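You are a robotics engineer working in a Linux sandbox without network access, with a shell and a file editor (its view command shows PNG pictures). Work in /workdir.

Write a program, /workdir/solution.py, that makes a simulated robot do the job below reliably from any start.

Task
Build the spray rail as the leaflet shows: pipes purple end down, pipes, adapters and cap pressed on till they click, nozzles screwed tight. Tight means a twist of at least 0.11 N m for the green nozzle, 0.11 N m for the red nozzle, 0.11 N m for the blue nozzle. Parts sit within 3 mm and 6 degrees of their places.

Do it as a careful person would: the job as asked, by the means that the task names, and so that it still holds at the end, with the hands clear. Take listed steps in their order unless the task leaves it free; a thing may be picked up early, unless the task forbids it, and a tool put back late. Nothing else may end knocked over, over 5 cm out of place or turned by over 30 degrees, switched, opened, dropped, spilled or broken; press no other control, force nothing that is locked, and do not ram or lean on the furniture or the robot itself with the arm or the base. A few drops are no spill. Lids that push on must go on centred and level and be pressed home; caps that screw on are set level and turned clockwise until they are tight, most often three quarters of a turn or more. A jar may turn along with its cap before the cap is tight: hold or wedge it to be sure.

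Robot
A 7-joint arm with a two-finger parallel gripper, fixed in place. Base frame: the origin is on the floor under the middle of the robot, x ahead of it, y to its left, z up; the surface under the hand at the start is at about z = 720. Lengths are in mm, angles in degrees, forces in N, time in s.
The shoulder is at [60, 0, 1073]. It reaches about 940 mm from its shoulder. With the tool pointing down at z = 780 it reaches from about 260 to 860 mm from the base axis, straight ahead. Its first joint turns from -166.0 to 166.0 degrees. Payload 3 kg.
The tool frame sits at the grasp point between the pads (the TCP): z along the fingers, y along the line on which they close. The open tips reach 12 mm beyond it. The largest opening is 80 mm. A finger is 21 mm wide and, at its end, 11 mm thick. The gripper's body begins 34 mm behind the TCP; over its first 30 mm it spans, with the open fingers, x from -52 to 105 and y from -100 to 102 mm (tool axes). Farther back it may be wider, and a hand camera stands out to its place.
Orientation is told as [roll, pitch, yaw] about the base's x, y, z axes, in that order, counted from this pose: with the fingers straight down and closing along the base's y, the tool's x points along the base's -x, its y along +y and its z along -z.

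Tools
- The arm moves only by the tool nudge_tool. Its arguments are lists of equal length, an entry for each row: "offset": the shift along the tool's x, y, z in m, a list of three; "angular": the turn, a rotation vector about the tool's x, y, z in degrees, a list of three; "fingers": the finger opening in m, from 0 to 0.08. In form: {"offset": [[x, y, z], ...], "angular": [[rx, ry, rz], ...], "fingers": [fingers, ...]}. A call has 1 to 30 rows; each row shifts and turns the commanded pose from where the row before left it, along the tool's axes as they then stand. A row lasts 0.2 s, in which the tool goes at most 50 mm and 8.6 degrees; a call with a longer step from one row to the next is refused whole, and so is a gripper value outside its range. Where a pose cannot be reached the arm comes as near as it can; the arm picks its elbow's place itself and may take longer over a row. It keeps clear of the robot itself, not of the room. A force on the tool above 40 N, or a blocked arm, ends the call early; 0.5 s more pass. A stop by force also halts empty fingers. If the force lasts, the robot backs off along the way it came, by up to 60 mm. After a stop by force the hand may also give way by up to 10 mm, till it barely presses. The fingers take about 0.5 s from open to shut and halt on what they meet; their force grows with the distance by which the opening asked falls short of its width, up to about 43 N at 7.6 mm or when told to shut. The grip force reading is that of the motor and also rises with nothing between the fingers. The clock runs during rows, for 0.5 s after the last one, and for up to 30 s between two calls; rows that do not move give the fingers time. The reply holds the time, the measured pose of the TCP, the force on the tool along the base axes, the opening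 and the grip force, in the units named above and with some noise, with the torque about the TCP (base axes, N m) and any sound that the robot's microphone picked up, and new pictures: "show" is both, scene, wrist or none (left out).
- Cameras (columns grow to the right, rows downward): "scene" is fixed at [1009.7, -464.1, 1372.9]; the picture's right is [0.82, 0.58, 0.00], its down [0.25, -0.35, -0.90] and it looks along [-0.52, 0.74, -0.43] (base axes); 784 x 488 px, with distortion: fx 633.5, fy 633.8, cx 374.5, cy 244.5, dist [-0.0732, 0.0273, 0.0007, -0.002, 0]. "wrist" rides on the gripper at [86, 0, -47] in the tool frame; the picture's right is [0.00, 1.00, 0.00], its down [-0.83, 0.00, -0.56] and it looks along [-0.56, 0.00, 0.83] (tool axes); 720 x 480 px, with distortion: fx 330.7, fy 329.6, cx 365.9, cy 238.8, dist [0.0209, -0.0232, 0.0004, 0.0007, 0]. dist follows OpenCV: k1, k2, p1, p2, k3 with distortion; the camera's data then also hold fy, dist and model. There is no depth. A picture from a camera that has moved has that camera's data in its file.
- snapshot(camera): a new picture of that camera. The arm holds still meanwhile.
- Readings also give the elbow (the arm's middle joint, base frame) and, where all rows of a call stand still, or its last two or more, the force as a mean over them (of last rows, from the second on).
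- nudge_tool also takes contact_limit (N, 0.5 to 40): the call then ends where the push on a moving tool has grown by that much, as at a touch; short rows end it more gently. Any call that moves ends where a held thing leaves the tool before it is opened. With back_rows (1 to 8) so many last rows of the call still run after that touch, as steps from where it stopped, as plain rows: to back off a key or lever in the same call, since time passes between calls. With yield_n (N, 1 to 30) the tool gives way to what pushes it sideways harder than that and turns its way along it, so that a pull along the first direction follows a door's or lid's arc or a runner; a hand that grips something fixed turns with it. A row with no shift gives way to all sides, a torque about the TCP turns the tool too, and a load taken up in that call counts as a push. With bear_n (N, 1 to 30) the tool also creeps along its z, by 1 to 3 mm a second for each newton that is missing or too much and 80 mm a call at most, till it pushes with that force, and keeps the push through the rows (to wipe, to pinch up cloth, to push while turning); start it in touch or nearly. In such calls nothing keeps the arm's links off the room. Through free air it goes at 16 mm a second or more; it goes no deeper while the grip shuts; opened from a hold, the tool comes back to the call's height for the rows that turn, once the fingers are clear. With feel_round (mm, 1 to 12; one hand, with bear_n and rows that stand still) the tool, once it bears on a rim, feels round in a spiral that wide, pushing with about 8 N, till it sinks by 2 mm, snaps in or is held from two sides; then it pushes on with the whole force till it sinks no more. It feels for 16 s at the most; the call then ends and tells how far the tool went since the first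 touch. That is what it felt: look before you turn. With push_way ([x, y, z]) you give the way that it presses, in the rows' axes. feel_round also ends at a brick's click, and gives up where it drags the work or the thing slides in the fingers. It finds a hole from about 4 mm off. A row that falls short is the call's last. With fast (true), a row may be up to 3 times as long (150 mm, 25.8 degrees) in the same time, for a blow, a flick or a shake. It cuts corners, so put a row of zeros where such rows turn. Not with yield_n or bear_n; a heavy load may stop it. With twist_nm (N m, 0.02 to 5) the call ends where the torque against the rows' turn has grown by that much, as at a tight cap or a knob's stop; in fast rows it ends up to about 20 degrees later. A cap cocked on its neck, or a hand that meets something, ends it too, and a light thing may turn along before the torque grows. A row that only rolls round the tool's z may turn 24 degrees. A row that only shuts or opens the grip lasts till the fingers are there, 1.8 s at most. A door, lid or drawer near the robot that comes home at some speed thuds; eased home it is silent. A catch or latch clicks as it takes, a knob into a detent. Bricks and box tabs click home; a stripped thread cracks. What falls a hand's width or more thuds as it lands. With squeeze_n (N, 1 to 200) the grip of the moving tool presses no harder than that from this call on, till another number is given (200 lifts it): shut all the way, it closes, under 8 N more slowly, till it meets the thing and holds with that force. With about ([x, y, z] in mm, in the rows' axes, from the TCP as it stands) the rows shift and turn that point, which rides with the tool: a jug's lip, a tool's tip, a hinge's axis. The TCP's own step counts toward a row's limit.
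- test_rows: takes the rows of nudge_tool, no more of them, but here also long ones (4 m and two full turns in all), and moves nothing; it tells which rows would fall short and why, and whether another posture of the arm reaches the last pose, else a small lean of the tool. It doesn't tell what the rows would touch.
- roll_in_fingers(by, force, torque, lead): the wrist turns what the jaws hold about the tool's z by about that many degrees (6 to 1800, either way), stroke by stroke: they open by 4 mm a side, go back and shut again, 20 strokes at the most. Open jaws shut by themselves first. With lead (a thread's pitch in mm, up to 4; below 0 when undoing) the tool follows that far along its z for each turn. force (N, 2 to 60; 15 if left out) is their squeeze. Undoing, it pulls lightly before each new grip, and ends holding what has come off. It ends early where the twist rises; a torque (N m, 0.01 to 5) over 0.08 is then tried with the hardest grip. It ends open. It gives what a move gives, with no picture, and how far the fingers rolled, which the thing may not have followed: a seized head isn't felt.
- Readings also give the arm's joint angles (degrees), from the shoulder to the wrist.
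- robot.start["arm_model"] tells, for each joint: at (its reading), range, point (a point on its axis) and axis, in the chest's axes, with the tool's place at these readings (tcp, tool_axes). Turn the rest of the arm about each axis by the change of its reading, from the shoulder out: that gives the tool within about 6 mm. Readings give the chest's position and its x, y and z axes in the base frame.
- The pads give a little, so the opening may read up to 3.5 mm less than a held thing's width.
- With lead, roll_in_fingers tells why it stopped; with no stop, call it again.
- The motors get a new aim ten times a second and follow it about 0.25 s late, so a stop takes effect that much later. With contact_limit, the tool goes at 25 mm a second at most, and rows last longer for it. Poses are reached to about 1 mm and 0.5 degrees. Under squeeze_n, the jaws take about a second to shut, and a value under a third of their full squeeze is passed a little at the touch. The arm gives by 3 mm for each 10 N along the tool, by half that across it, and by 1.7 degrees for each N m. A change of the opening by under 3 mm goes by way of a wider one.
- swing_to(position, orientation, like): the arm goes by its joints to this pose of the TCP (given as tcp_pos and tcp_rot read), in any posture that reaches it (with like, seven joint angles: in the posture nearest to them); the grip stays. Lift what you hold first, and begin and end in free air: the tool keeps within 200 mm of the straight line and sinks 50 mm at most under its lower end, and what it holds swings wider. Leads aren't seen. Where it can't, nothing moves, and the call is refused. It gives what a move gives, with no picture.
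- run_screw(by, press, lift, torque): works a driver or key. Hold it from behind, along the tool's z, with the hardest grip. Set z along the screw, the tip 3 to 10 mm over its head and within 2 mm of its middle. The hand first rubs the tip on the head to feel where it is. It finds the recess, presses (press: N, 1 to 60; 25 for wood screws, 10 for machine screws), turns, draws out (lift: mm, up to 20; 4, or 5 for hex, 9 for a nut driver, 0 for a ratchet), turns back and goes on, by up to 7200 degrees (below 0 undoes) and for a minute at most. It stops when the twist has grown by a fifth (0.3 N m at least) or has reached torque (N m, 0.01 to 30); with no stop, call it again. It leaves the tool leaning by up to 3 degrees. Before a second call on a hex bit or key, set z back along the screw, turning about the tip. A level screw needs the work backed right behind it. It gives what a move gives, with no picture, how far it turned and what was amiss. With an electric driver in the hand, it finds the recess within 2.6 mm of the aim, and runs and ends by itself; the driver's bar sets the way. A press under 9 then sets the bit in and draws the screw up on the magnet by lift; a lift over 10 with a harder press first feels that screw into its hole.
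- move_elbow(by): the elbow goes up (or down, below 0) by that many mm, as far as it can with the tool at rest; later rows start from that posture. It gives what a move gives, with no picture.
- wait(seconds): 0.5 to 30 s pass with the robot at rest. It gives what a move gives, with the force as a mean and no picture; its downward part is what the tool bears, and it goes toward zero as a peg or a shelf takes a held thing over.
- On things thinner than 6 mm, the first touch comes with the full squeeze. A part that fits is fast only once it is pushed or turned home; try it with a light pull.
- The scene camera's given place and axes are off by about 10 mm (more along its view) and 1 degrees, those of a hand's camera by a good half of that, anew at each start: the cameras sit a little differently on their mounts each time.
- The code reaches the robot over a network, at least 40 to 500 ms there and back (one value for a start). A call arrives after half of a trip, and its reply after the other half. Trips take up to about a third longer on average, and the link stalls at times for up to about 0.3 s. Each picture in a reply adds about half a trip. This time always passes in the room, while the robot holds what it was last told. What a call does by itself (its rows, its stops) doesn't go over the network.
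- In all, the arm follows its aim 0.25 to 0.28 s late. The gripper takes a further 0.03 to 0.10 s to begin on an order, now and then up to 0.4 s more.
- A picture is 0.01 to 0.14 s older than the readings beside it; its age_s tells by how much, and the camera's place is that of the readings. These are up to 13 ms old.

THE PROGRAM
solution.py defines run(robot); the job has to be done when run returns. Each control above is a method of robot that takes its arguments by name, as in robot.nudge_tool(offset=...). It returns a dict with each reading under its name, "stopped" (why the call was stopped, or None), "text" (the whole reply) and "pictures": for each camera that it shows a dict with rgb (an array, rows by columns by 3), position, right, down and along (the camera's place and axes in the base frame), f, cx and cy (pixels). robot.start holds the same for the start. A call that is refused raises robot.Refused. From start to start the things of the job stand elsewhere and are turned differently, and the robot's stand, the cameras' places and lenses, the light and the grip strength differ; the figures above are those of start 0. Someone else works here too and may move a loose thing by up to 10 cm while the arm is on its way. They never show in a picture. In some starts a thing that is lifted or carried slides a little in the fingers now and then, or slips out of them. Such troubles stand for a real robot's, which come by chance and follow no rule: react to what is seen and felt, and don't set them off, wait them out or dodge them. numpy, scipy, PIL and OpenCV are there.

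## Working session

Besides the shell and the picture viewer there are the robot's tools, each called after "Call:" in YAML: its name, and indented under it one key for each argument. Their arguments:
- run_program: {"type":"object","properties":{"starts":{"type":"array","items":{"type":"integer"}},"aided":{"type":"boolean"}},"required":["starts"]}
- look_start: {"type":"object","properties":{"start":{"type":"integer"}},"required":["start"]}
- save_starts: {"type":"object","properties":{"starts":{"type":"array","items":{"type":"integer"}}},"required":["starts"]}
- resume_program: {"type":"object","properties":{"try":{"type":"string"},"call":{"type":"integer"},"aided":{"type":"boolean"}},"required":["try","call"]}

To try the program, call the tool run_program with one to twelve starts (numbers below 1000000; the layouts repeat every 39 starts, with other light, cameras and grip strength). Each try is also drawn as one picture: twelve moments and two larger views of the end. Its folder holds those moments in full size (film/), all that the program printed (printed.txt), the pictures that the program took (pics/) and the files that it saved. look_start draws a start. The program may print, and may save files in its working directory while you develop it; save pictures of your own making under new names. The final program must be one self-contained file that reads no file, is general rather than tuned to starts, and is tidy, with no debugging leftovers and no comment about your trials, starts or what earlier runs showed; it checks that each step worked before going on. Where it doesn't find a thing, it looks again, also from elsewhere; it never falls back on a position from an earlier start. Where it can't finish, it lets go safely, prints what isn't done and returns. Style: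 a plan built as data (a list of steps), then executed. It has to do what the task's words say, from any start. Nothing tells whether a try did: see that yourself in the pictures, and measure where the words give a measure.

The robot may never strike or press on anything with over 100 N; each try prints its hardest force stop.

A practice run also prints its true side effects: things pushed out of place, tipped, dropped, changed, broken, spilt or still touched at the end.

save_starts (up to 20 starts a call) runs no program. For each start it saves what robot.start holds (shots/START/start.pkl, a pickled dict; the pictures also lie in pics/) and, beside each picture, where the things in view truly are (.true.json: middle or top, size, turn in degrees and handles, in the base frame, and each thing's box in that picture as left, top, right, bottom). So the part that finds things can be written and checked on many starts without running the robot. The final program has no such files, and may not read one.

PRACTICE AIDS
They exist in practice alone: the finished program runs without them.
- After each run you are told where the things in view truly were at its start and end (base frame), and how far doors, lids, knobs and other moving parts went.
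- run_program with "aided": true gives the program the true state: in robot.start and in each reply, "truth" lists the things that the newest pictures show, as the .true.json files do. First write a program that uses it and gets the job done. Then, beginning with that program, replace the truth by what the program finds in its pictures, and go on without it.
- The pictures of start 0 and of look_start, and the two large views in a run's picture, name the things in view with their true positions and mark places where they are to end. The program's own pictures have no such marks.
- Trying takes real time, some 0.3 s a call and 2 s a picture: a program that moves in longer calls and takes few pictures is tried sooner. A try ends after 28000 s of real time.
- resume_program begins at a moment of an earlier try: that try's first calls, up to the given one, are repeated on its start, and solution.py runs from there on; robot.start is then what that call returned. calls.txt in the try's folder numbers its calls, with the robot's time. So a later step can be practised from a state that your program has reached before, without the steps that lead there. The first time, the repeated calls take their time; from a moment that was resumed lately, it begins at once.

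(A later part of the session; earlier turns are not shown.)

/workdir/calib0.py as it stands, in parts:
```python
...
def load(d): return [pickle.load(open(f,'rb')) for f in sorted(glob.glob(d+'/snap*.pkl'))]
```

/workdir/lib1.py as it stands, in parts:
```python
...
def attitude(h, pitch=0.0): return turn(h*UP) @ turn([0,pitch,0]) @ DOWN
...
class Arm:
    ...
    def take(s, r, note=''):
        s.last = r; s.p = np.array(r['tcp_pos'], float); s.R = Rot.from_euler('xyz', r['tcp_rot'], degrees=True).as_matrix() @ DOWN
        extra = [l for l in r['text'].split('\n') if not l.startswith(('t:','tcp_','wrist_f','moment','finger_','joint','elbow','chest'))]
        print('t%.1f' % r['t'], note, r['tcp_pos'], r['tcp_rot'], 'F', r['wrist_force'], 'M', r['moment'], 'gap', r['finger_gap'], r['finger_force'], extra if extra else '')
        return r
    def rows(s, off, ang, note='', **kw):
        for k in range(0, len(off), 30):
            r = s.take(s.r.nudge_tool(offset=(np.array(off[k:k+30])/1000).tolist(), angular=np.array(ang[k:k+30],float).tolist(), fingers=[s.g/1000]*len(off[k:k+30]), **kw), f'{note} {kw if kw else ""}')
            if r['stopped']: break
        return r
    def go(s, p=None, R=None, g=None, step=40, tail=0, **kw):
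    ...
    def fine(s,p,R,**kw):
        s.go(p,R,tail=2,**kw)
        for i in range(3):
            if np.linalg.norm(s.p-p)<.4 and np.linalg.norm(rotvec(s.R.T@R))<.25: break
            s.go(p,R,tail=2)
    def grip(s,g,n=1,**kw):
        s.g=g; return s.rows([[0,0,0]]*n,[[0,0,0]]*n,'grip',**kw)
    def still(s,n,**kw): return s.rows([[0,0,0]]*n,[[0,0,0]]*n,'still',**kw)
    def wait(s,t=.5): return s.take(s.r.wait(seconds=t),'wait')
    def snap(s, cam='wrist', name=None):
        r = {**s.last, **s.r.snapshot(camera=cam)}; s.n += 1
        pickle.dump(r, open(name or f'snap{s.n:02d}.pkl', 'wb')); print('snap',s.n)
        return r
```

Call:
resume_program:
  try: "006_start0"
  call: 41

```text
start 0: the program ran to its end; ended at 192 s after 93 calls; force stops 0; side effects: sr nozzle1 is still touched; picture: runs/007_start0/film.png
truly, at the start (base frame, mm): yellow screen middle [656.0, 458.0, 733.0], turned -30.0 degrees; yellow screen middle [364.0, 451.0, 733.0], turned 51.0 degrees; yellow screen middle [741.0, 476.0, 733.0], turned -130.0 degrees; long riser middle [339.0, 847.0, 792.0], turned -50.0 degrees; short riser middle [97.0, 757.0, 757.0], turned 99.0 degrees; medium riser middle [426.0, 673.0, 770.0], turned -76.0 degrees; stub pipe middle [328.0, 366.0, 746.0], turned -171.0 degrees; black adapter middle [515.0, 609.0, 741.0], turned -25.0 degrees; purple adapter middle [415.0, 420.0, 741.0], turned 105.0 degrees; grey adapter middle [307.0, 537.0, 741.0], turned 112.0 degrees; green nozzle middle [656.0, 259.0, 731.0], turned 88.0 degrees; red nozzle middle [444.0, 292.0, 731.0], turned 46.0 degrees; blue nozzle middle [358.0, 566.0, 731.0], turned 107.0 degrees; flush cap middle [479.0, 389.0, 733.0], turned -48.0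 degrees; screen board middle [594.0, 318.0, 729.0], turned -45.0 degrees
truly, at the end (base frame, mm): yellow screen middle [656.0, 458.0, 733.0], turned -30.0 degrees; yellow screen middle [741.0, 476.0, 733.0], turned -130.0 degrees; long riser middle [339.0, 847.0, 792.0], turned -50.0 degrees; short riser middle [417.0, 594.0, 816.0], turned 145.0 degrees; medium riser middle [426.0, 673.0, 770.0], turned -76.0 degrees; stub pipe middle [544.0, 467.0, 804.0], turned -171.0 degrees; black adapter middle [515.0, 609.0, 741.0], turned -25.0 degrees; purple adapter middle [417.0, 594.0, 860.0], turned 105.0 degrees; grey adapter middle [307.0, 537.0, 741.0], turned 112.0 degrees; green nozzle middle [656.0, 259.0, 731.0], turned 88.0 degrees; red nozzle middle [418.0, 594.0, 887.0], turned 137.0 degrees; blue nozzle middle [358.0, 566.0, 731.0], turned 107.0 degrees; flush cap middle [479.0, 389.0, 733.0], turned -48.0 degrees; spray rail leaflet middle [615.0, 742.0, 853.0], turned -40.0 degrees; peg board middle [266.0, 785.0, 733.0], turned -50.0 degrees; screen board middle [594.0, 318.0, 729.0], turned -45.0 degrees
.02, 0.03, 0.02] gap 45.5 0.1 ['mean force: [0.14, 0.11, -0.45]']
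t167.8 go [444.  292.  734.5]  [443.4, 291.3, 734.7] [-0.2, 0.2, 45.0] F [0.2, 0.2, -0.7] M [0.0, 0.0, 0.0] gap 45.5 0.1 ['mean force: [-0.06, -0.11, 0.05]']
t169.1 go [444.  292.  734.5]  [443.7, 292.7, 734.8] [0.2, -0.4, 45.0] F [0.1, -0.3, 0.1] M [-0.04, 0.0, -0.01] gap 45.5 0.0 ['mean force: [-0.22, -0.03, -0.05]']
t170.5 go [444.  292.  734.5]  [443.7, 292.6, 733.9] [-0.2, 0.2, 45.0] F [-0.5, 0.1, -0.1] M [-0.01, -0.01, 0.0] gap 45.5 0.1 ['mean force: [0.2, 0.04, -0.63]']
t171.8 wait [443.7, 292.7, 733.9] [-0.2, 0.2, 45.0] F [0.6, 0.1, -1.2] M [0.01, -0.01, -0.01] gap 45.5 0.1 ['mean force: [-0.2, -0.03, -0.02]']
snap 11
t173.6 grip {'squeeze_n': 200} [443.7, 292.7, 733.9] [-0.2, 0.2, 45.0] F [-0.3, -0.7, 0.8] M [0.0, 0.02, 0.02] gap 23.9 42.5 ['mean force: [0.17, -0.18, -0.08]']
t175.5 go [444. 292. 960.]  [442.8, 289.9, 962.1] [0.2, -0.1, 45.0] F [1.2, 0.2, -0.6] M [0.03, -0.01, 0.03] gap 23.9 42.8 
t176.8 wait [442.9, 289.8, 962.0] [0.3, -0.2, 45.0] F [0.5, 1.0, 0.3] M [0.01, 0.02, -0.01] gap 23.9 43.1 ['mean force: [0.25, -0.01, -0.03]']
snap 12
t180.5 go [417.2 593.5 960. ]  [418.5, 592.5, 957.2] [0.0, 0.2, 134.8] F [0.1, -0.2, -0.3] M [0.0, 0.02, 0.02] gap 23.9 43.1 
t181.7 go [417.2 593.5 911.5]  [418.9, 594.4, 909.9] [0.0, 0.2, 135.2] F [-0.4, 0.3, 0.0] M [0.0, -0.02, 0.0] gap 23.9 42.9 
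t183.3 go [417.2 593.5 896.5]  [416.2, 592.9, 897.8] [0.4, -0.4, 135.2] F [0.5, 0.7, 0.5] M [-0.02, 0.01, 0.02] gap 23.9 43.1 ['mean force: [-0.14, 0.04, -0.22]']
t184.6 go [417.2 593.5 896.5]  [416.7, 593.8, 897.0] [0.0, 0.2, 134.7] F [0.2, 0.4, 0.5] M [0.01, -0.02, 0.04] gap 23.9 42.9 ['mean force: [0.2, -0.24, -0.03]']
t186.0 go [417.2 593.5 896.5]  [416.5, 594.0, 895.5] [0.0, -0.1, 135.1] F [0.0, 0.1, 0.6] M [-0.02, -0.02, 0.0] gap 23.9 42.9 ['mean force: [-0.09, -0.1, 0.0]']
t187.4 go [417.2 593.5 896.5]  [417.3, 594.3, 897.9] [0.0, -0.1, 135.1] F [0.1, -0.8, 0.1] M [0.01, 0.01, 0.02] gap 23.9 43.1 ['mean force: [0.28, -0.26, -0.1]']
snap 13
t189.9 go [417.3 594.3 872.9] {'contact_limit': 3} [417.5, 594.4, 889.1] [0.2, -0.1, 135.1] F [-3.5, -1.4, 1.2] M [-0.11, 0.09, -0.01] gap 23.9 42.7 ["stopped in row 7: the force on the tool changed by as much as was asked; the commanded pose now lies on the row's line, as far along as the tool got"]
t191.2 wait [417.5, 594.3, 889.1] [0.2, -0.2, 135.1] F [-3.2, -0.4, 0.5] M [-0.07, 0.14, -0.01] gap 23.9 42.8 ['mean force: [-3.15, -1.04, 0.56]']
snap 14
```

```bash
cd /workdir; grep -a -E "==|contact_limit|bear_n|grip|heard" runs/007_start0/printed.txt | cut -c1-215; ls runs/007_start0/*.pkl | xargs -n1 basename | tr '\n' ' '; python3 -c "
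from calib0 import *
import os
fs=sorted(glob.glob('runs/007_start0/*.pkl'),key=lambda f:int(''.join(c for c in os.path.basename(f) if c.isdigit()))+(.5 if 'snap' not in f else 0))
ims=[pickle.load(open(f,'rb'))['pictures']['wrist']['rgb'][::-1,::-1,::-1][0:270,210:500] for f in fs[2:]]
cv2.imwrite('v/m.png',np.vstack([np.hstack(ims[:6]),np.hstack(ims[6:12])]))
"
```

```text
== short
t71.4 grip  [96.9, 757.6, 784.9] [-0.2, 0.1, 89.9] F [-0.3, -0.4, -0.6] M [0.0, 0.0, -0.01] gap 25.2 43.4 ['mean force: [0.13, 0.0, 0.02]']
t88.6 go [416.8 593.4 837.2] {'contact_limit': 6} [416.5, 594.3, 843.1] [-0.1, -0.3, 135.3] F [-0.3, 2.2, 0.8] M [-0.08, -0.04, -0.03] gap 25.2 42.8 ['heard: snap', "stopped in row 15: the force on the tool changed 
t90.5 still {'bear_n': 15} [416.6, 594.4, 843.1] [-0.1, -0.3, 135.3] F [-3.9, -2.2, 16.4] M [-0.18, 0.08, -0.03] gap 25.2 42.9 ['mean force: [-3.8, -2.06, 13.57]']
t92.1 grip  [416.5, 594.4, 843.0] [-0.1, -0.3, 135.3] F [0.3, 0.7, -0.6] M [0.01, 0.0, 0.01] gap 50.2 0.0 ['mean force: [-0.02, 0.29, 0.22]']
== adapter
t106.4 grip  [414.3, 419.7, 736.3] [0.2, 0.1, 135.1] F [-1.2, 0.1, -1.1] M [0.02, 0.01, 0.05] gap 32.2 42.8 ['mean force: [-0.06, 0.08, -0.04]']
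t121.2 go [417.  593.5 845.2] {'contact_limit': 6} [417.3, 594.4, 867.1] [0.3, 0.1, 135.1] F [-0.7, 0.3, 0.2] M [0.0, -0.03, 0.01] gap 32.2 42.6 ["stopped in row 7: the force on the tool changed by as much as was as
t123.2 still {'bear_n': 15} [416.7, 594.4, 855.2] [0.2, 0.1, 135.1] F [-2.9, -3.8, 11.4] M [-0.04, 0.0, -0.02] gap 32.2 43.0 ['mean force: [-1.68, -1.75, 6.87]']
t126.5 grip  [416.7, 594.3, 855.1] [0.3, 0.1, 135.1] F [0.6, 0.3, 0.2] M [0.02, -0.01, 0.0] gap 55.3 0.1 ['mean force: [0.22, 0.04, -0.15]']
== screen
t139.0 grip {'squeeze_n': 15} [364.0, 450.7, 749.1] [0.0, -0.2, 135.0] F [0.5, -0.1, 0.1] M [0.03, 0.01, 0.0] gap 14.4 12.7 ['mean force: [0.15, -0.17, 0.12]']
t152.8 go [417.  593.4 882.9] {'contact_limit': 2} [417.1, 593.6, 893.4] [-0.1, -0.1, 134.9] F [0.5, -0.4, 0.8] M [-0.06, 0.02, 0.03] gap 14.4 12.5 ["stopped in row 10: the force on the tool changed by as much as wa
t155.6 grip  [417.0, 594.0, 893.5] [-0.1, -0.1, 134.9] F [0.4, -1.1, -0.4] M [0.01, 0.04, -0.02] gap 35.6 0.0 ['mean force: [0.23, 0.06, 0.01]']
== nozzle
t173.6 grip {'squeeze_n': 200} [443.7, 292.7, 733.9] [-0.2, 0.2, 45.0] F [-0.3, -0.7, 0.8] M [0.0, 0.02, 0.02] gap 23.9 42.5 ['mean force: [0.17, -0.18, -0.08]']
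t189.9 go [417.3 594.3 872.9] {'contact_limit': 3} [417.5, 594.4, 889.1] [0.2, -0.1, 135.1] F [-3.5, -1.4, 1.2] M [-0.11, 0.09, -0.01] gap 23.9 42.7 ["stopped in row 7: the force on the tool changed by as much as wa
hand_1.pkl hand_11.pkl hand_3.pkl hand_6.pkl pre_0.pkl pre_10.pkl pre_2.pkl pre_5.pkl snap05.pkl snap08.pkl snap09.pkl snap10.pkl snap13.pkl snap14.pkl 
```

View /workdir/v/m.png

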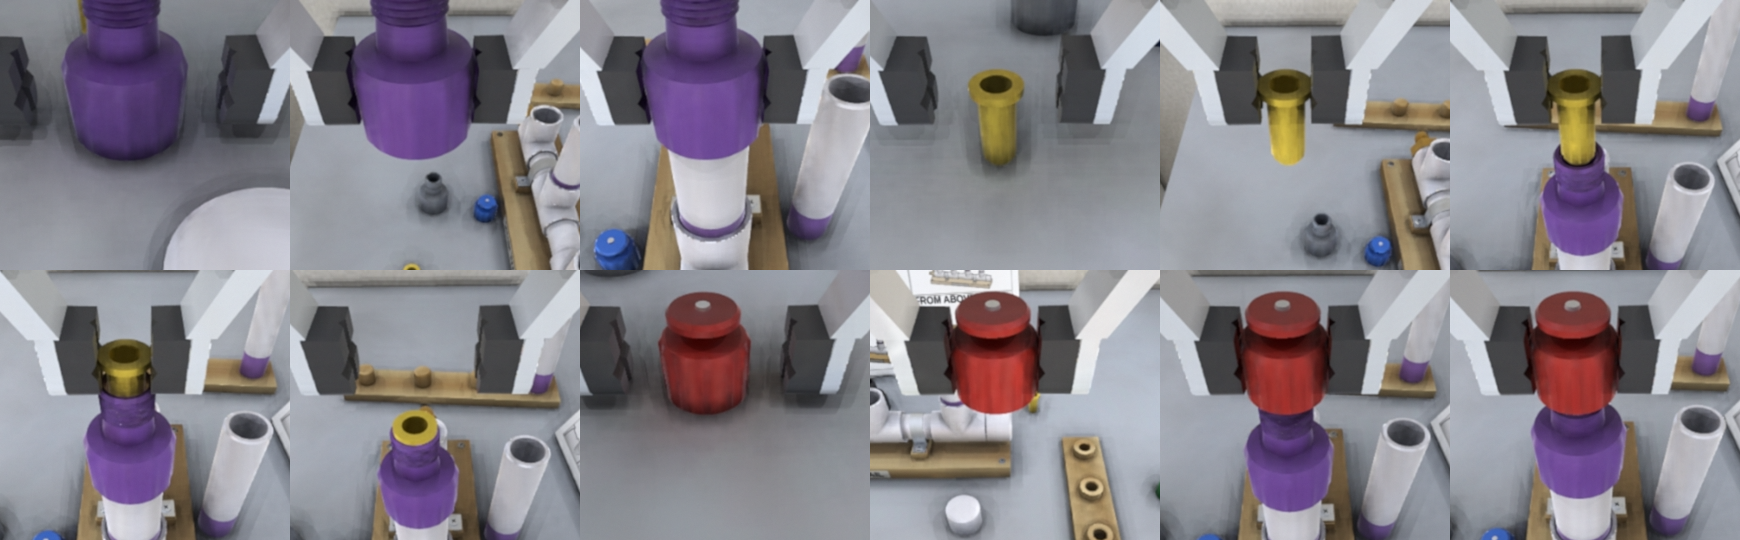

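```bash
cd /workdir; grep -E " 12[0-9]\." runs/007_start0/calls.txt; sed -i "s/^DOWN = /import builtins\ndef print(*a): builtins.print(*a, file=open('log.txt','a'))\nDOWN = /" lib1.py
cat > exp_head.py <<'EOF'
S=np.array([[353.6,657.1],[417.2,593.5],[480.9,529.9],[544.5,466.2]])
def P(xy,z): return np.array([xy[0],xy[1],z],float)
def pick(a,xy,z,h,g,**kw):
    R=attitude(h)
    a.go(P(a.p,960)); a.go(P(xy,960),R,g=g); a.go(P(xy,z+25),R); a.fine(P(xy,z),R,step=10); a.wait(); a.snap(name=f'pre_{a.n}.pkl')
    a.grip(0,2,**kw); a.go(P(xy,960),R); a.wait(); a.snap(name=f'hand_{a.n}.pkl')
def over(a,k,z,h=135,d=(0,0)):
    R=attitude(h); a.go(P(S[k],960),R); a.go(P(S[k]+d,z+15),R); a.fine(P(S[k]+d,z),R,step=8)
EOF
cat lib1.py exp_head.py > solution.py; cat >> solution.py <<'EOF'
def run(robot):
    a = Arm(robot)
    for f in (15,20,25,30): a.still(6,bear_n=f)
    a.go(a.p+[0,0,12],step=1,contact_limit=30)
    a.grip(55)
    print('== screen'); pick(a,(364,451),749,135,36,squeeze_n=15); over(a,1,881+29+4)
    a.go(a.p-[0,0,26],step=2,contact_limit=2); a.grip(36); a.go(a.p+[0,0,20]); a.wait(); a.snap()
    print('== nozzle'); pick(a,(444,292),734.5,45,46,squeeze_n=200); over(a,1,883+14.5+4,h=170)
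    a.go(a.p-[0,0,25],step=2,contact_limit=3); a.still(5,bear_n=5)
    for k in range(6):
        a.rows([[0,0,0]]*9,[[0,0,10]]*9,'turn',bear_n=5,twist_nm=.1); a.wait()
        if a.last['moment'][2]>.08: break
        a.grip(36,1); a.rows([[0,0,0]]*5,[[0,0,-18]]*5,'back'); a.grip(0,1)
    a.snap()
EOF
```

```text
83 121.2 s nudge_tool
84 123.2 s nudge_tool
85 124.5 s wait
86 124.7 s snapshot
87 126.5 s nudge_tool
88 127.9 s nudge_tool
89 129.6 s nudge_tool
```

Call:
resume_program:
  try: "007_start0"
  call: 84

```text
start 0: the program ran to its end; ended at 258 s after 82 calls; force stops 0; side effects: sr nozzle1 is still touched; picture: runs/008_start0/film.png
truly, at the start (base frame, mm): yellow screen middle [656.0, 458.0, 733.0], turned -30.0 degrees; yellow screen middle [364.0, 451.0, 733.0], turned 51.0 degrees; yellow screen middle [741.0, 476.0, 733.0], turned -130.0 degrees; long riser middle [339.0, 847.0, 792.0], turned -50.0 degrees; short riser middle [97.0, 757.0, 757.0], turned 99.0 degrees; medium riser middle [426.0, 673.0, 770.0], turned -76.0 degrees; stub pipe middle [328.0, 366.0, 746.0], turned -171.0 degrees; black adapter middle [515.0, 609.0, 741.0], turned -25.0 degrees; purple adapter middle [415.0, 420.0, 741.0], turned 105.0 degrees; grey adapter middle [307.0, 537.0, 741.0], turned 112.0 degrees; green nozzle middle [656.0, 259.0, 731.0], turned 88.0 degrees; red nozzle middle [444.0, 292.0, 731.0], turned 46.0 degrees; blue nozzle middle [358.0, 566.0, 731.0], turned 107.0 degrees; flush cap middle [479.0, 389.0, 733.0], turned -48.0 degrees; screen board middle [594.0, 318.0, 729.0], turned -45.0 degrees
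truly, at the end (base frame, mm): yellow screen middle [656.0, 458.0, 733.0], turned -30.0 degrees; yellow screen middle [741.0, 476.0, 733.0], turned -130.0 degrees; long riser middle [339.0, 847.0, 792.0], turned -50.0 degrees; short riser middle [417.0, 594.0, 816.0], turned 144.0 degrees; medium riser middle [426.0, 673.0, 770.0], turned -76.0 degrees; stub pipe middle [544.0, 467.0, 804.0], turned -171.0 degrees; black adapter middle [515.0, 609.0, 741.0], turned -25.0 degrees; purple adapter middle [417.0, 594.0, 856.0], turned 103.0 degrees; grey adapter middle [307.0, 537.0, 741.0], turned 112.0 degrees; green nozzle middle [656.0, 259.0, 731.0], turned 88.0 degrees; red nozzle middle [417.0, 593.0, 881.0], turned 15.0 degrees; blue nozzle middle [358.0, 566.0, 731.0], turned 107.0 degrees; flush cap middle [479.0, 389.0, 733.0], turned -48.0 degrees; spray rail leaflet middle [615.0, 742.0, 853.0], turned -40.0 degrees; peg board middle [266.0, 785.0, 733.0], turned -50.0 degrees; screen board middle [594.0, 318.0, 729.0], turned -45.0 degrees
```

```bash
cd /workdir; grep -a -E "==|contact_limit|bear_n|heard|wait" runs/008_start0/log.txt | cut -c1-260
```

```text
t122.8 start [416.9, 594.4, 851.5] [0.2, -0.1, 134.9] F [-1.7, -3.8, 14.1] M [-0.1, 0.06, -0.01] gap 32.5 43.3 ['mean force: [-1.53, -2.96, 10.51]', 'heard: snap']
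t124.8 still {'bear_n': 15} [416.9, 594.4, 851.4] [0.1, -0.1, 134.9] F [-3.0, -4.3, 15.4] M [-0.12, 0.08, 0.02] gap 32.5 42.8 ['mean force: [-2.26, -4.41, 14.86]']
t126.8 still {'bear_n': 20} [416.9, 594.5, 851.3] [0.1, 0.0, 134.9] F [-3.0, -5.9, 19.9] M [-0.12, 0.08, 0.0] gap 32.4 43.0 ['mean force: [-3.45, -6.14, 18.98]']
t128.8 still {'bear_n': 25} [417.0, 594.5, 851.2] [0.0, 0.0, 134.9] F [-4.2, -9.7, 27.0] M [-0.22, 0.05, 0.01] gap 32.4 42.8 ['mean force: [-4.4, -8.33, 24.53]']
t130.8 still {'bear_n': 30} [417.0, 594.6, 851.0] [-0.1, -0.1, 134.9] F [-5.3, -10.1, 30.4] M [-0.14, 0.11, 0.02] gap 32.2 42.4 ['mean force: [-5.38, -10.45, 29.34]']
t133.9 go [417.  594.6 863. ] {'contact_limit': 30} [416.9, 594.5, 851.0] [-0.2, -0.1, 134.9] F [-3.8, -4.0, 9.1] M [-0.05, 0.0, -0.04] gap 32.2 42.5 
== screen
t149.0 wait [363.4, 451.4, 748.5] [-0.4, 0.1, 135.1] F [-0.1, 0.8, 0.0] M [0.0, 0.03, 0.01] gap 36.4 0.1 ['mean force: [-0.22, -0.1, -0.14]']
t155.2 wait [364.3, 451.3, 960.6] [0.2, -0.1, 135.1] F [-0.3, -0.6, -0.7] M [0.02, 0.01, 0.01] gap 14.6 12.7 ['mean force: [0.28, 0.05, -0.08]']
t166.9 go [417.6 593.6 887.7] {'contact_limit': 2} [416.1, 594.2, 897.6] [0.1, 0.0, 135.2] F [0.2, 1.1, -0.4] M [0.03, -0.06, 0.0] gap 14.6 13.1 ["stopped in row 10: the force on the tool changed by as much as was asked; the commanded pose now lies on the row'
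t170.3 wait [417.5, 593.5, 917.3] [0.1, 0.0, 135.2] F [0.5, 0.0, -0.3] M [0.02, -0.01, 0.02] gap 35.5 0.0 ['mean force: [-0.04, 0.16, -0.13]']
== nozzle
t184.2 wait [444.3, 292.8, 733.6] [0.0, 0.0, 45.3] F [0.4, -0.8, 0.4] M [0.02, 0.01, 0.02] gap 45.5 0.1 ['mean force: [-0.01, 0.12, -0.26]']
t189.2 wait [445.0, 292.0, 961.1] [0.0, 0.0, 45.0] F [-0.3, -0.1, -0.3] M [0.01, 0.0, 0.04] gap 24.0 43.4 ['mean force: [0.01, -0.09, -0.22]']
t202.9 go [417.5 592.5 876.4] {'contact_limit': 3} [417.7, 592.2, 890.5] [0.0, -0.3, 170.3] F [0.1, -0.4, 1.0] M [-0.03, 0.02, -0.02] gap 24.0 43.1 ["stopped in row 8: the force on the tool changed by as much as was asked; the commanded pose now lies on the ro
t204.7 still {'bear_n': 5} [417.5, 592.2, 890.4] [-0.3, -0.2, 170.3] F [0.2, 0.1, 4.8] M [0.05, 0.02, 0.03] gap 24.0 43.3 ['mean force: [0.47, -0.1, 4.61]']
t207.3 turn {'bear_n': 5, 'twist_nm': 0.1} [417.5, 592.4, 890.5] [0.0, 0.0, 80.2] F [-2.3, -0.3, 4.9] M [0.03, 0.04, 0.0] gap 24.0 43.3 
t208.6 wait [417.6, 592.4, 890.4] [0.1, -0.1, 80.0] F [-1.0, 0.0, 5.7] M [0.05, 0.01, 0.06] gap 24.0 43.3 ['mean force: [-1.51, -0.15, 5.5]']
t216.9 turn {'bear_n': 5, 'twist_nm': 0.1} [415.6, 593.2, 886.3] [0.0, -0.4, 80.2] F [-2.6, 5.1, 4.1] M [0.07, 0.08, 0.01] gap 26.5 43.0 
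t218.2 wait [415.7, 593.1, 886.3] [0.0, -0.4, 80.2] F [-2.1, 3.4, 5.2] M [0.04, 0.07, 0.0] gap 26.3 43.0 ['mean force: [-2.7, 4.42, 4.57]']
t225.2 turn {'bear_n': 5, 'twist_nm': 0.1} [416.1, 593.5, 883.1] [0.1, -0.3, 80.1] F [-0.4, 5.1, 3.9] M [0.16, 0.17, -0.02] gap 23.8 42.8 
t226.5 wait [416.1, 593.5, 883.1] [0.1, -0.3, 80.1] F [-0.3, 4.6, 4.5] M [0.06, 0.16, 0.03] gap 23.8 42.7 ['mean force: [-0.09, 5.07, 4.14]']
t233.8 turn {'bear_n': 5, 'twist_nm': 0.1} [416.1, 592.9, 878.9] [0.1, -0.2, 80.3] F [-1.1, 0.9, 2.6] M [0.07, 0.09, -0.01] gap 24.3 43.0 
t235.1 wait [416.1, 592.9, 878.9] [0.1, -0.2, 80.3] F [-1.8, 1.4, 4.3] M [0.03, 0.05, -0.01] gap 24.3 42.9 ['mean force: [-1.39, 1.42, 3.75]']
t242.3 turn {'bear_n': 5, 'twist_nm': 0.1} [416.4, 592.3, 876.4] [0.4, 0.0, 80.0] F [-3.8, -1.0, 5.0] M [-0.02, 0.2, 0.01] gap 24.2 43.2 
t243.6 wait [416.4, 592.3, 876.3] [0.4, 0.0, 80.1] F [-4.9, -1.4, 5.6] M [-0.06, 0.14, 0.01] gap 24.2 43.0 ['mean force: [-3.88, -1.24, 6.02]']
t250.8 turn {'bear_n': 5, 'twist_nm': 0.1} [416.8, 592.7, 874.3] [0.2, 0.2, 80.2] F [-2.4, -1.2, 4.7] M [-0.05, 0.22, -0.01] gap 23.8 42.9 
t252.1 wait [416.9, 592.7, 874.3] [0.3, 0.2, 80.2] F [-3.6, -1.2, 5.6] M [-0.01, 0.11, 0.04] gap 24.0 42.5 ['mean force: [-3.15, -0.76, 4.64]']
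```

```bash
cd /workdir; grep -E " 19[0-9]\.| 20[0-4]\." runs/008_start0/calls.txt
cat lib1.py exp_head.py > solution.py; cat >> solution.py <<'EOF'
def run(robot):
    a = Arm(robot); a.g=0
    R=attitude(180)
    a.go(P(S[1],905),R); a.fine(P(S[1]+[0,.3],897),R,step=4)
    a.go(a.p-[0,0,25],step=2,contact_limit=3); a.still(5,bear_n=5); a.snap()
    for k in range(10):
        r=a.take(robot.roll_in_fingers(by=180,force=20,torque=.16,lead=1.5),'roll'); print(r['joint angles'])
        t=a.snap(); print([ (q['centre'],q['yaw'],q['tilt']) for q in t['truth'] if 'red' in q['name'] or 'purple' in q['name']])
        if 'tight' in r['text'] or 'twist' in r['text']: break
EOF
```

```text
128 193.6 s nudge_tool
129 194.7 s nudge_tool
130 196.3 s nudge_tool
131 197.7 s nudge_tool
132 199.1 s nudge_tool
133 200.4 s nudge_tool
134 202.9 s nudge_tool
135 204.7 s nudge_tool
```

Call:
resume_program:
  try: "008_start0"
  call: 128
  aided: true

```text
start 0: the program ran to its end; ended at 398 s after 28 calls; force stops 0; side effects: none; picture: runs/009_start0/film.png
truly, at the start (base frame, mm): yellow screen middle [656.0, 458.0, 733.0], turned -30.0 degrees; yellow screen middle [364.0, 451.0, 733.0], turned 51.0 degrees; yellow screen middle [741.0, 476.0, 733.0], turned -130.0 degrees; long riser middle [339.0, 847.0, 792.0], turned -50.0 degrees; short riser middle [97.0, 757.0, 757.0], turned 99.0 degrees; medium riser middle [426.0, 673.0, 770.0], turned -76.0 degrees; stub pipe middle [328.0, 366.0, 746.0], turned -171.0 degrees; black adapter middle [515.0, 609.0, 741.0], turned -25.0 degrees; purple adapter middle [415.0, 420.0, 741.0], turned 105.0 degrees; grey adapter middle [307.0, 537.0, 741.0], turned 112.0 degrees; green nozzle middle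 [656.0, 259.0, 731.0], turned 88.0 degrees; red nozzle middle [444.0, 292.0, 731.0], turned 46.0 degrees; blue nozzle middle [358.0, 566.0, 731.0], turned 107.0 degrees; flush cap middle [479.0, 389.0, 733.0], turned -48.0 degrees; screen board middle [594.0, 318.0, 729.0], turned -45.0 degrees
truly, at the end (base frame, mm): yellow screen middle [656.0, 458.0, 733.0], turned -30.0 degrees; yellow screen middle [741.0, 476.0, 733.0], turned -130.0 degrees; long riser middle [339.0, 847.0, 792.0], turned -50.0 degrees; short riser middle [417.0, 594.0, 816.0], turned 144.0 degrees; medium riser middle [426.0, 673.0, 770.0], turned -76.0 degrees; stub pipe middle [544.0, 467.0, 804.0], turned -171.0 degrees; black adapter middle [515.0, 609.0, 741.0], turned -25.0 degrees; purple adapter middle [417.0, 594.0, 856.0], turned 146.0 degrees; grey adapter middle [307.0, 537.0, 741.0], turned 112.0 degrees; green nozzle middle [656.0, 259.0, 731.0], turned 88.0 degrees; red nozzle middle [417.0, 594.0, 878.0], turned -163.0 degrees; blue nozzle middle [358.0, 566.0, 731.0], turned 107.0 degrees; flush cap middle [479.0, 389.0, 733.0], turned -48.0 degrees; spray rail leaflet middle [615.0, 742.0, 853.0], turned -40.0 degrees; peg board middle [266.0, 785.0, 733.0], turned -50.0 degrees; screen board middle [594.0, 318.0, 729.0], turned -45.0 degrees
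```

```bash
cd /workdir; cat runs/009_start0/log.txt | cut -c1-420
```

```text
t191.4 start [416.5, 592.7, 959.6] [-0.3, 0.0, 169.6] F [0.6, 0.2, 0.4] M [0.02, 0.02, 0.01] gap 23.8 43.1 
t192.6 go [417.2 593.5 905. ]  [415.2, 596.2, 904.6] [0.2, -0.1, -179.6] F [-0.3, -0.3, 0.5] M [0.01, 0.01, 0.02] gap 23.8 42.8 
t194.4 go [417.2 593.8 897. ]  [418.2, 592.4, 897.7] [0.0, 0.3, 179.8] F [0.2, 0.1, 0.8] M [-0.01, 0.04, -0.01] gap 23.8 42.7 ['mean force: [-0.01, 0.04, -0.02]']
t195.8 go [417.2 593.8 897. ]  [418.6, 593.8, 896.8] [0.0, -0.2, -179.8] F [-0.3, 0.3, 0.4] M [-0.01, 0.01, 0.03] gap 23.8 43.2 ['mean force: [0.24, -0.01, 0.08]']
t197.1 go [417.2 593.8 897. ]  [417.1, 594.2, 896.7] [0.0, -0.2, -179.8] F [-0.8, 0.1, -0.3] M [-0.03, -0.03, 0.0] gap 23.8 43.3 ['mean force: [-0.29, -0.26, -0.41]']
t198.5 go [417.2 593.8 897. ]  [416.9, 592.6, 896.7] [-0.3, 0.2, 179.7] F [-0.3, -0.3, 0.2] M [-0.02, -0.01, -0.06] gap 23.8 42.7 ['mean force: [0.0, 0.14, 0.12]']
t200.7 go [416.9 592.6 871.7] {'contact_limit': 3} [416.2, 593.4, 888.5] [-0.3, 0.1, 179.8] F [-0.5, 2.6, 0.1] M [0.03, 0.01, 0.02] gap 23.8 42.8 ["stopped in row 7: the force on the tool changed by as much as was asked; the commanded pose now lies on the row's line, as far along as the tool got"]
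t202.5 still {'bear_n': 5} [416.1, 593.8, 883.9] [-0.5, 0.1, 179.8] F [-2.0, 0.4, 5.6] M [0.05, 0.1, 0.01] gap 23.8 43.4 ['mean force: [-1.64, 1.69, 2.64]']
snap 1
t211.0 roll [418.0, 591.2, 881.0] [-0.1, -0.4, -0.1] F [0.3, 0.2, 0.1] M [-0.02, 0.02, 0.0] gap 38.1 0.0 ['mean force: [-0.04, 0.79, 0.23]', 'fingers rolled: 180.0', 'strokes: 2']
[55.9, 37.3, 3.5, 93.2, -3.2, 49.4, 60.9]
snap 2
[([417.0, 594.0, 857.0], 104.0, 2), ([417.0, 593.0, 882.0], 1.0, 2)]
t229.0 roll [416.6, 593.5, 881.0] [0.1, -0.1, 0.0] F [0.6, -0.5, -0.2] M [0.01, -0.04, 0.01] gap 38.5 0.1 ['mean force: [-0.06, 0.1, -0.05]', 'fingers rolled: 180.0', 'strokes: 2']
[55.0, 37.6, 4.7, 92.8, -3.7, 49.6, 61.2]
snap 3
[([417.0, 594.0, 857.0], 104.0, 1), ([417.0, 594.0, 882.0], -178.0, 1)]
t246.9 roll [416.5, 594.0, 880.6] [0.4, -0.1, -0.1] F [0.1, 0.4, -0.1] M [0.03, -0.03, 0.01] gap 38.5 0.1 ['mean force: [-0.2, 0.16, 0.17]', 'fingers rolled: 180.0', 'strokes: 2']
[54.4, 37.6, 5.4, 93.0, -4.2, 49.2, 61.6]
snap 4
[([417.0, 594.0, 856.0], 104.0, 0), ([417.0, 594.0, 881.0], 1.0, 0)]
t264.6 roll [417.4, 593.7, 879.3] [0.3, 0.1, 0.1] F [-0.1, -0.3, 0.5] M [-0.02, 0.0, -0.03] gap 38.5 0.0 ['mean force: [-0.08, 0.23, 0.11]', 'fingers rolled: 180.0', 'strokes: 2']
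[53.9, 37.9, 6.0, 92.8, -4.6, 49.4, 61.5]
snap 5
[([417.0, 594.0, 856.0], 103.0, 1), ([418.0, 594.0, 880.0], -178.0, 1)]
t282.4 roll [417.1, 593.6, 878.0] [0.4, -0.2, 0.1] F [0.8, -0.4, -0.4] M [-0.03, -0.03, 0.04] gap 38.5 0.0 ['mean force: [-0.04, 0.09, -0.12]', 'fingers rolled: 180.0', 'strokes: 2']
[53.7, 37.8, 6.2, 93.1, -5.0, 48.9, 61.8]
snap 6
[([417.0, 594.0, 856.0], 103.0, 1), ([417.0, 594.0, 879.0], 2.0, 1)]
t300.1 roll [417.1, 593.8, 877.6] [-0.1, -0.4, 0.1] F [-0.3, -0.6, -0.2] M [-0.01, 0.02, -0.03] gap 38.5 0.1 ['mean force: [-0.03, 0.11, 0.33]', 'fingers rolled: 180.0', 'strokes: 2']
[53.8, 38.1, 6.2, 92.7, -5.5, 49.4, 62.1]
snap 7
[([417.0, 594.0, 856.0], 103.0, 1), ([417.0, 594.0, 878.0], -178.0, 1)]
t330.9 roll [417.2, 594.1, 878.0] [-0.1, -0.3, 60.7] F [0.4, -0.7, 0.2] M [0.02, 0.02, -0.02] gap 38.8 0.0 ['mean force: [-0.14, 0.3, -0.07]', 'fingers rolled: 180.0', 'strokes: 3']
[44.3, 39.3, 17.5, 92.5, -14.4, 50.1, 6.6]
snap 8
[([417.0, 594.0, 856.0], -46.0, 0), ([417.0, 594.0, 878.0], 15.0, 0)]
t353.3 roll [416.8, 594.0, 878.1] [-0.4, 0.1, 60.4] F [0.6, 1.6, -0.7] M [-0.02, 0.03, 0.0] gap 37.8 0.0 ['mean force: [0.32, -0.28, 0.22]', 'fingers rolled: 180.0', 'strokes: 3']
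[44.5, 39.4, 17.4, 92.2, -14.7, 50.7, 7.2]
snap 9
[([417.0, 594.0, 856.0], 138.0, 0), ([417.0, 594.0, 878.0], -165.0, 0)]
t374.9 roll [417.2, 593.9, 878.5] [-0.2, -0.1, 60.8] F [0.7, -0.3, 0.5] M [0.03, 0.02, -0.02] gap 37.8 0.1 ['mean force: [0.19, 0.17, -0.04]', 'fingers rolled: 180.0', 'strokes: 3']
[44.2, 39.4, 17.7, 92.3, -14.7, 50.4, 6.7]
snap 10
[([417.0, 594.0, 856.0], -38.0, 0), ([417.0, 594.0, 878.0], 16.0, 0)]
t397.7 roll [417.4, 594.3, 878.7] [-0.5, 0.2, 61.0] F [0.2, 0.3, 0.5] M [-0.05, 0.02, -0.05] gap 37.8 0.1 ['mean force: [-0.24, -0.01, -0.12]', 'fingers rolled: 180.0', 'strokes: 3']
[44.4, 39.6, 17.6, 91.8, -15.0, 51.1, 6.7]
snap 11
[([417.0, 594.0, 856.0], 146.0, 0), ([417.0, 594.0, 878.0], -163.0, 0)]
```

```bash
cd /workdir; grep -E "roll" runs/009_start0/calls.txt | tr '\n' ';'
cat lib1.py exp_head.py > solution.py; cat >> solution.py <<'EOF'
def tr(a):
    t=a.snap(); print([ (q['name'][:3],q['centre'],q['yaw'],q['tilt']) for q in t['truth'] if 'red' in q['name'] or 'purple' in q['name'] or 'short' in q['name']])
def mz(a,n=8):
    m=[a.r.wait(seconds=.5)['moment'][2] for i in range(n)]; print('   Mz %.3f sd %.3f'%(np.mean(m),np.std(m)))
def run(robot):
    a = Arm(robot); a.g=40
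    a.fine(P(S[1]+[0,.3],881),attitude(0)); mz(a)
    a.grip(0,1); mz(a)
    for k in range(9):
        a.rows([[0,0,0]]*3,[[0,0,3]]*3,'turn'); mz(a); tr(a)
    a.go(a.p+[0,0,6],step=1,contact_limit=8); a.wait(); tr(a)
    a.grip(40); tr(a)
EOF
```

```text
137 211.0 s roll_in_fingers;139 229.0 s roll_in_fingers;141 246.9 s roll_in_fingers;143 264.6 s roll_in_fingers;145 282.4 s roll_in_fingers;147 300.1 s roll_in_fingers;149 330.9 s roll_in_fingers;151 353.3 s roll_in_fingers;153 374.9 s roll_in_fingers;155 397.7 s roll_in_fingers;
```

Call:
resume_program:
  try: "009_start0"
  call: 147
  aided: true

```text
start 0: the program ran to its end; ended at 439 s after 116 calls; force stops 0; side effects: none; picture: runs/010_start0/film.png
truly, at the start (base frame, mm): yellow screen middle [656.0, 458.0, 733.0], turned -30.0 degrees; yellow screen middle [364.0, 451.0, 733.0], turned 51.0 degrees; yellow screen middle [741.0, 476.0, 733.0], turned -130.0 degrees; long riser middle [339.0, 847.0, 792.0], turned -50.0 degrees; short riser middle [97.0, 757.0, 757.0], turned 99.0 degrees; medium riser middle [426.0, 673.0, 770.0], turned -76.0 degrees; stub pipe middle [328.0, 366.0, 746.0], turned -171.0 degrees; black adapter middle [515.0, 609.0, 741.0], turned -25.0 degrees; purple adapter middle [415.0, 420.0, 741.0], turned 105.0 degrees; grey adapter middle [307.0, 537.0, 741.0], turned 112.0 degrees; green nozzle middle [656.0, 259.0, 731.0], turned 88.0 degrees; red nozzle middle [444.0, 292.0, 731.0], turned 46.0 degrees; blue nozzle middle [358.0, 566.0, 731.0], turned 107.0 degrees; flush cap middle [479.0, 389.0, 733.0], turned -48.0 degrees; screen board middle [594.0, 318.0, 729.0], turned -45.0 degrees
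truly, at the end (base frame, mm): yellow screen middle [656.0, 458.0, 733.0], turned -30.0 degrees; yellow screen middle [741.0, 476.0, 733.0], turned -130.0 degrees; long riser middle [339.0, 847.0, 792.0], turned -50.0 degrees; short riser middle [417.0, 594.0, 816.0], turned 144.0 degrees; medium riser middle [426.0, 673.0, 770.0], turned -76.0 degrees; stub pipe middle [544.0, 467.0, 804.0], turned -171.0 degrees; black adapter middle [515.0, 609.0, 741.0], turned -25.0 degrees; purple adapter middle [417.0, 594.0, 856.0], turned 41.0 degrees; grey adapter middle [307.0, 537.0, 741.0], turned 112.0 degrees; green nozzle middle [656.0, 259.0, 731.0], turned 88.0 degrees; red nozzle middle [417.0, 593.0, 878.0], turned 100.0 degrees; blue nozzle middle [358.0, 566.0, 731.0], turned 107.0 degrees; flush cap middle [479.0, 389.0, 733.0], turned -48.0 degrees; spray rail leaflet middle [615.0, 742.0, 853.0], turned -40.0 degrees; peg board middle [266.0, 785.0, 733.0], turned -50.0 degrees; screen board middle [594.0, 318.0, 729.0], turned -45.0 degrees
```

```bash
cd /workdir; grep -v ^snap runs/010_start0/log.txt | cut -c1-220
```

```text
t298.9 start [417.0, 594.6, 877.8] [-0.3, 0.1, -0.5] F [0.3, 0.2, 0.2] M [0.0, 0.0, -0.01] gap 38.6 0.1 ['mean force: [0.05, -0.04, 0.02]', 'fingers rolled: 180.0', 'strokes: 2']
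t300.3 go [417.2 593.8 881. ]  [417.2, 593.3, 881.2] [-0.1, -0.3, 0.0] F [0.0, 0.2, 0.5] M [0.02, -0.04, 0.0] gap 39.3 0.0 ['mean force: [-0.12, 0.09, 0.12]']
t301.6 go [417.2 593.8 881. ]  [417.3, 594.3, 881.6] [0.1, 0.4, 0.0] F [1.1, -0.3, -0.5] M [0.01, -0.01, -0.01] gap 39.3 0.0 ['mean force: [0.09, 0.02, -0.1]']
t303.0 go [417.2 593.8 881. ]  [417.7, 594.0, 881.6] [-0.1, -0.3, 0.0] F [-0.1, 0.4, -0.2] M [0.02, -0.03, -0.04] gap 39.3 0.0 ['mean force: [0.05, 0.27, 0.14]']
t304.4 go [417.2 593.8 881. ]  [415.7, 593.8, 879.9] [0.3, 0.0, 0.0] F [-0.6, -0.1, 0.5] M [0.03, 0.0, -0.02] gap 39.3 0.1 ['mean force: [-0.06, -0.35, -0.3]']
   Mz 0.000 sd 0.015
t315.7 grip  [415.7, 593.9, 879.9] [0.3, 0.0, 0.0] F [0.1, 0.5, -0.1] M [-0.03, -0.01, 0.01] gap 24.0 42.9 ['mean force: [0.27, -0.03, 0.26]']
   Mz -0.005 sd 0.014
t327.2 turn  [415.8, 594.3, 879.9] [0.2, 0.0, -8.8] F [0.5, -0.9, 2.6] M [-0.01, 0.0, 0.09] gap 24.0 42.8 
   Mz 0.024 sd 0.026
[('sho', [417.0, 594.0, 816.0], 144.0, 0), ('pur', [417.0, 594.0, 856.0], 104.0, 0), ('red', [417.0, 594.0, 878.0], 172.0, 0)]
t339.2 turn  [415.8, 594.1, 880.0] [0.5, 0.1, -17.8] F [-0.5, 2.2, -2.1] M [0.05, -0.05, 0.05] gap 24.0 42.8 
   Mz 0.049 sd 0.013
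[('sho', [417.0, 594.0, 816.0], 144.0, 0), ('pur', [417.0, 594.0, 856.0], 99.0, 0), ('red', [417.0, 594.0, 878.0], 163.0, 0)]
t351.2 turn  [415.8, 594.3, 880.3] [0.3, 0.1, -26.8] F [2.8, 4.2, -1.2] M [0.14, -0.19, 0.11] gap 24.0 43.2 
   Mz 0.045 sd 0.022
[('sho', [417.0, 594.0, 816.0], 144.0, 0), ('pur', [417.0, 594.0, 857.0], 91.0, 0), ('red', [417.0, 594.0, 879.0], 154.0, 0)]
t363.1 turn  [416.1, 594.5, 880.4] [0.3, 0.3, -35.8] F [0.4, 4.5, 1.2] M [0.15, -0.03, 0.07] gap 23.7 42.8 
   Mz 0.050 sd 0.011
[('sho', [417.0, 594.0, 816.0], 144.0, 0), ('pur', [417.0, 594.0, 856.0], 83.0, 0), ('red', [417.0, 594.0, 879.0], 145.0, 0)]
t375.0 turn  [416.2, 594.5, 880.4] [0.4, 0.5, -44.7] F [1.1, 3.8, 0.6] M [0.12, -0.03, 0.1] gap 23.7 42.6 
   Mz 0.066 sd 0.014
[('sho', [417.0, 594.0, 816.0], 144.0, 0), ('pur', [417.0, 594.0, 856.0], 74.0, 1), ('red', [417.0, 594.0, 879.0], 136.0, 1)]
t386.9 turn  [416.3, 594.7, 880.3] [0.3, 0.4, -53.8] F [1.2, 3.4, 0.0] M [0.21, -0.06, 0.04] gap 23.7 43.3 
   Mz 0.060 sd 0.023
[('sho', [417.0, 594.0, 816.0], 144.0, 0), ('pur', [417.0, 594.0, 856.0], 66.0, 1), ('red', [417.0, 594.0, 878.0], 127.0, 1)]
t398.9 turn  [416.5, 594.9, 880.4] [0.2, 0.2, -62.7] F [0.0, 0.5, 1.6] M [0.01, -0.02, 0.14] gap 23.7 43.1 
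   Mz 0.034 sd 0.014
[('sho', [417.0, 594.0, 816.0], 144.0, 0), ('pur', [417.0, 594.0, 856.0], 58.0, 1), ('red', [417.0, 594.0, 879.0], 118.0, 1)]
t410.9 turn  [416.6, 594.8, 880.3] [0.2, 0.5, -71.6] F [2.7, 1.6, 1.6] M [0.07, -0.01, 0.08] gap 23.7 42.8 
   Mz 0.050 sd 0.014
[('sho', [417.0, 594.0, 816.0], 144.0, 0), ('pur', [417.0, 594.0, 856.0], 49.0, 1), ('red', [417.0, 594.0, 878.0], 109.0, 1)]
t422.8 turn  [416.8, 594.8, 879.8] [0.2, 0.5, -80.8] F [0.7, 3.0, 0.8] M [0.17, 0.0, 0.1] gap 23.7 42.3 
   Mz 0.049 sd 0.028
[('sho', [417.0, 594.0, 816.0], 144.0, 0), ('pur', [417.0, 594.0, 856.0], 41.0, 1), ('red', [417.0, 593.0, 878.0], 100.0, 1)]
t434.8 go [416.8 594.8 885.8] {'contact_limit': 8} [416.7, 594.7, 879.9] [0.2, 0.4, -80.9] F [2.9, 3.2, 0.1] M [0.11, -0.15, 0.01] gap 23.7 43.0 ["stopped in row 3: the force on the tool changed by as much as was asked; 
t436.1 wait [416.7, 594.6, 879.9] [0.3, 0.5, -80.9] F [4.8, 6.3, 0.2] M [0.13, -0.15, 0.02] gap 23.7 42.7 ['mean force: [4.09, 6.1, 0.18]']
[('sho', [417.0, 594.0, 816.0], 144.0, 0), ('pur', [417.0, 594.0, 856.0], 41.0, 1), ('red', [417.0, 593.0, 878.0], 100.0, 1)]
t438.2 grip  [416.7, 594.6, 879.8] [0.3, 0.5, -80.9] F [-0.1, 0.4, 0.0] M [-0.01, 0.01, -0.02] gap 39.8 0.0 ['mean force: [0.17, 0.39, 0.02]']
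[('sho', [417.0, 594.0, 816.0], 144.0, 0), ('pur', [417.0, 594.0, 856.0], 41.0, 1), ('red', [417.0, 593.0, 878.0], 100.0, 1)]
```

```bash
cd /workdir; grep -E " 1[23][0-9]\." runs/008_start0/calls.txt | tr '\n' ';'
cat >> exp_head.py <<'EOF'
def tr(a,keys=('red','purple','short')):
    t=a.snap(); print('     ',[ (q['name'][:3],q['centre'],q['yaw'],q['tilt']) for q in t['truth'] if any(k in q['name'] for k in keys)])
def mz(a,n=6):
    m=[a.r.wait(seconds=.5)['moment'][2] for i in range(n)]; print('   Mz %.3f sd %.3f'%(np.mean(m),np.std(m)))
EOF
cat lib1.py exp_head.py > solution.py; cat >> solution.py <<'EOF'
def run(robot):
    a = Arm(robot); a.g=0
    a.still(8,bear_n=2); tr(a)
    for k in range(4):
        a.rows([[0,0,0]]*2,[[0,0,2]]*2,'turn'); mz(a); tr(a)
    a.rows([[0,0,0]]*4,[[0,0,-2]]*4,'back')
    for k in range(5):
        a.rows([[0,0,-.75]]*2+[[0,0,0]]*3,[[0,0,0]]*5,'pull')
    tr(a); a.still(12,bear_n=20); a.grip(55); tr(a)
EOF
```

```text
83 120.8 s nudge_tool;84 122.8 s nudge_tool;85 124.8 s nudge_tool;86 126.8 s nudge_tool;87 128.8 s nudge_tool;88 130.8 s nudge_tool;89 133.9 s nudge_tool;90 135.5 s nudge_tool;91 136.9 s nudge_tool;92 139.2 s nudge_tool;
```

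Call:
resume_program:
  try: "008_start0"
  call: 88
  aided: true

```text
start 0: the program ran to its end; ended at 187 s after 44 calls; force stops 0; side effects: none; picture: runs/011_start0/film.png
truly, at the start (base frame, mm): yellow screen middle [656.0, 458.0, 733.0], turned -30.0 degrees; yellow screen middle [364.0, 451.0, 733.0], turned 51.0 degrees; yellow screen middle [741.0, 476.0, 733.0], turned -130.0 degrees; long riser middle [339.0, 847.0, 792.0], turned -50.0 degrees; short riser middle [97.0, 757.0, 757.0], turned 99.0 degrees; medium riser middle [426.0, 673.0, 770.0], turned -76.0 degrees; stub pipe middle [328.0, 366.0, 746.0], turned -171.0 degrees; black adapter middle [515.0, 609.0, 741.0], turned -25.0 degrees; purple adapter middle [415.0, 420.0, 741.0], turned 105.0 degrees; grey adapter middle [307.0, 537.0, 741.0], turned 112.0 degrees; green nozzle middle [656.0, 259.0, 731.0], turned 88.0 degrees; red nozzle middle [444.0, 292.0, 731.0], turned 46.0 degrees; blue nozzle middle [358.0, 566.0, 731.0], turned 107.0 degrees; flush cap middle [479.0, 389.0, 733.0], turned -48.0 degrees; screen board middle [594.0, 318.0, 729.0], turned -45.0 degrees
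truly, at the end (base frame, mm): yellow screen middle [656.0, 458.0, 733.0], turned -30.0 degrees; yellow screen middle [364.0, 451.0, 733.0], turned 51.0 degrees; yellow screen middle [741.0, 476.0, 733.0], turned -130.0 degrees; long riser middle [339.0, 847.0, 792.0], turned -50.0 degrees; short riser middle [417.0, 594.0, 816.0], turned 144.0 degrees; medium riser middle [426.0, 673.0, 770.0], turned -76.0 degrees; stub pipe middle [544.0, 467.0, 804.0], turned -171.0 degrees; black adapter middle [515.0, 609.0, 741.0], turned -25.0 degrees; purple adapter middle [417.0, 594.0, 856.0], turned 97.0 degrees; grey adapter middle [307.0, 537.0, 741.0], turned 112.0 degrees; green nozzle middle [656.0, 259.0, 731.0], turned 88.0 degrees; red nozzle middle [444.0, 292.0, 731.0], turned 46.0 degrees; blue nozzle middle [358.0, 566.0, 731.0], turned 107.0 degrees; flush cap middle [479.0, 389.0, 733.0], turned -48.0 degrees; spray rail leaflet middle [615.0, 742.0, 853.0], turned -40.0 degrees; peg board middle [266.0, 785.0, 733.0], turned -50.0 degrees
```

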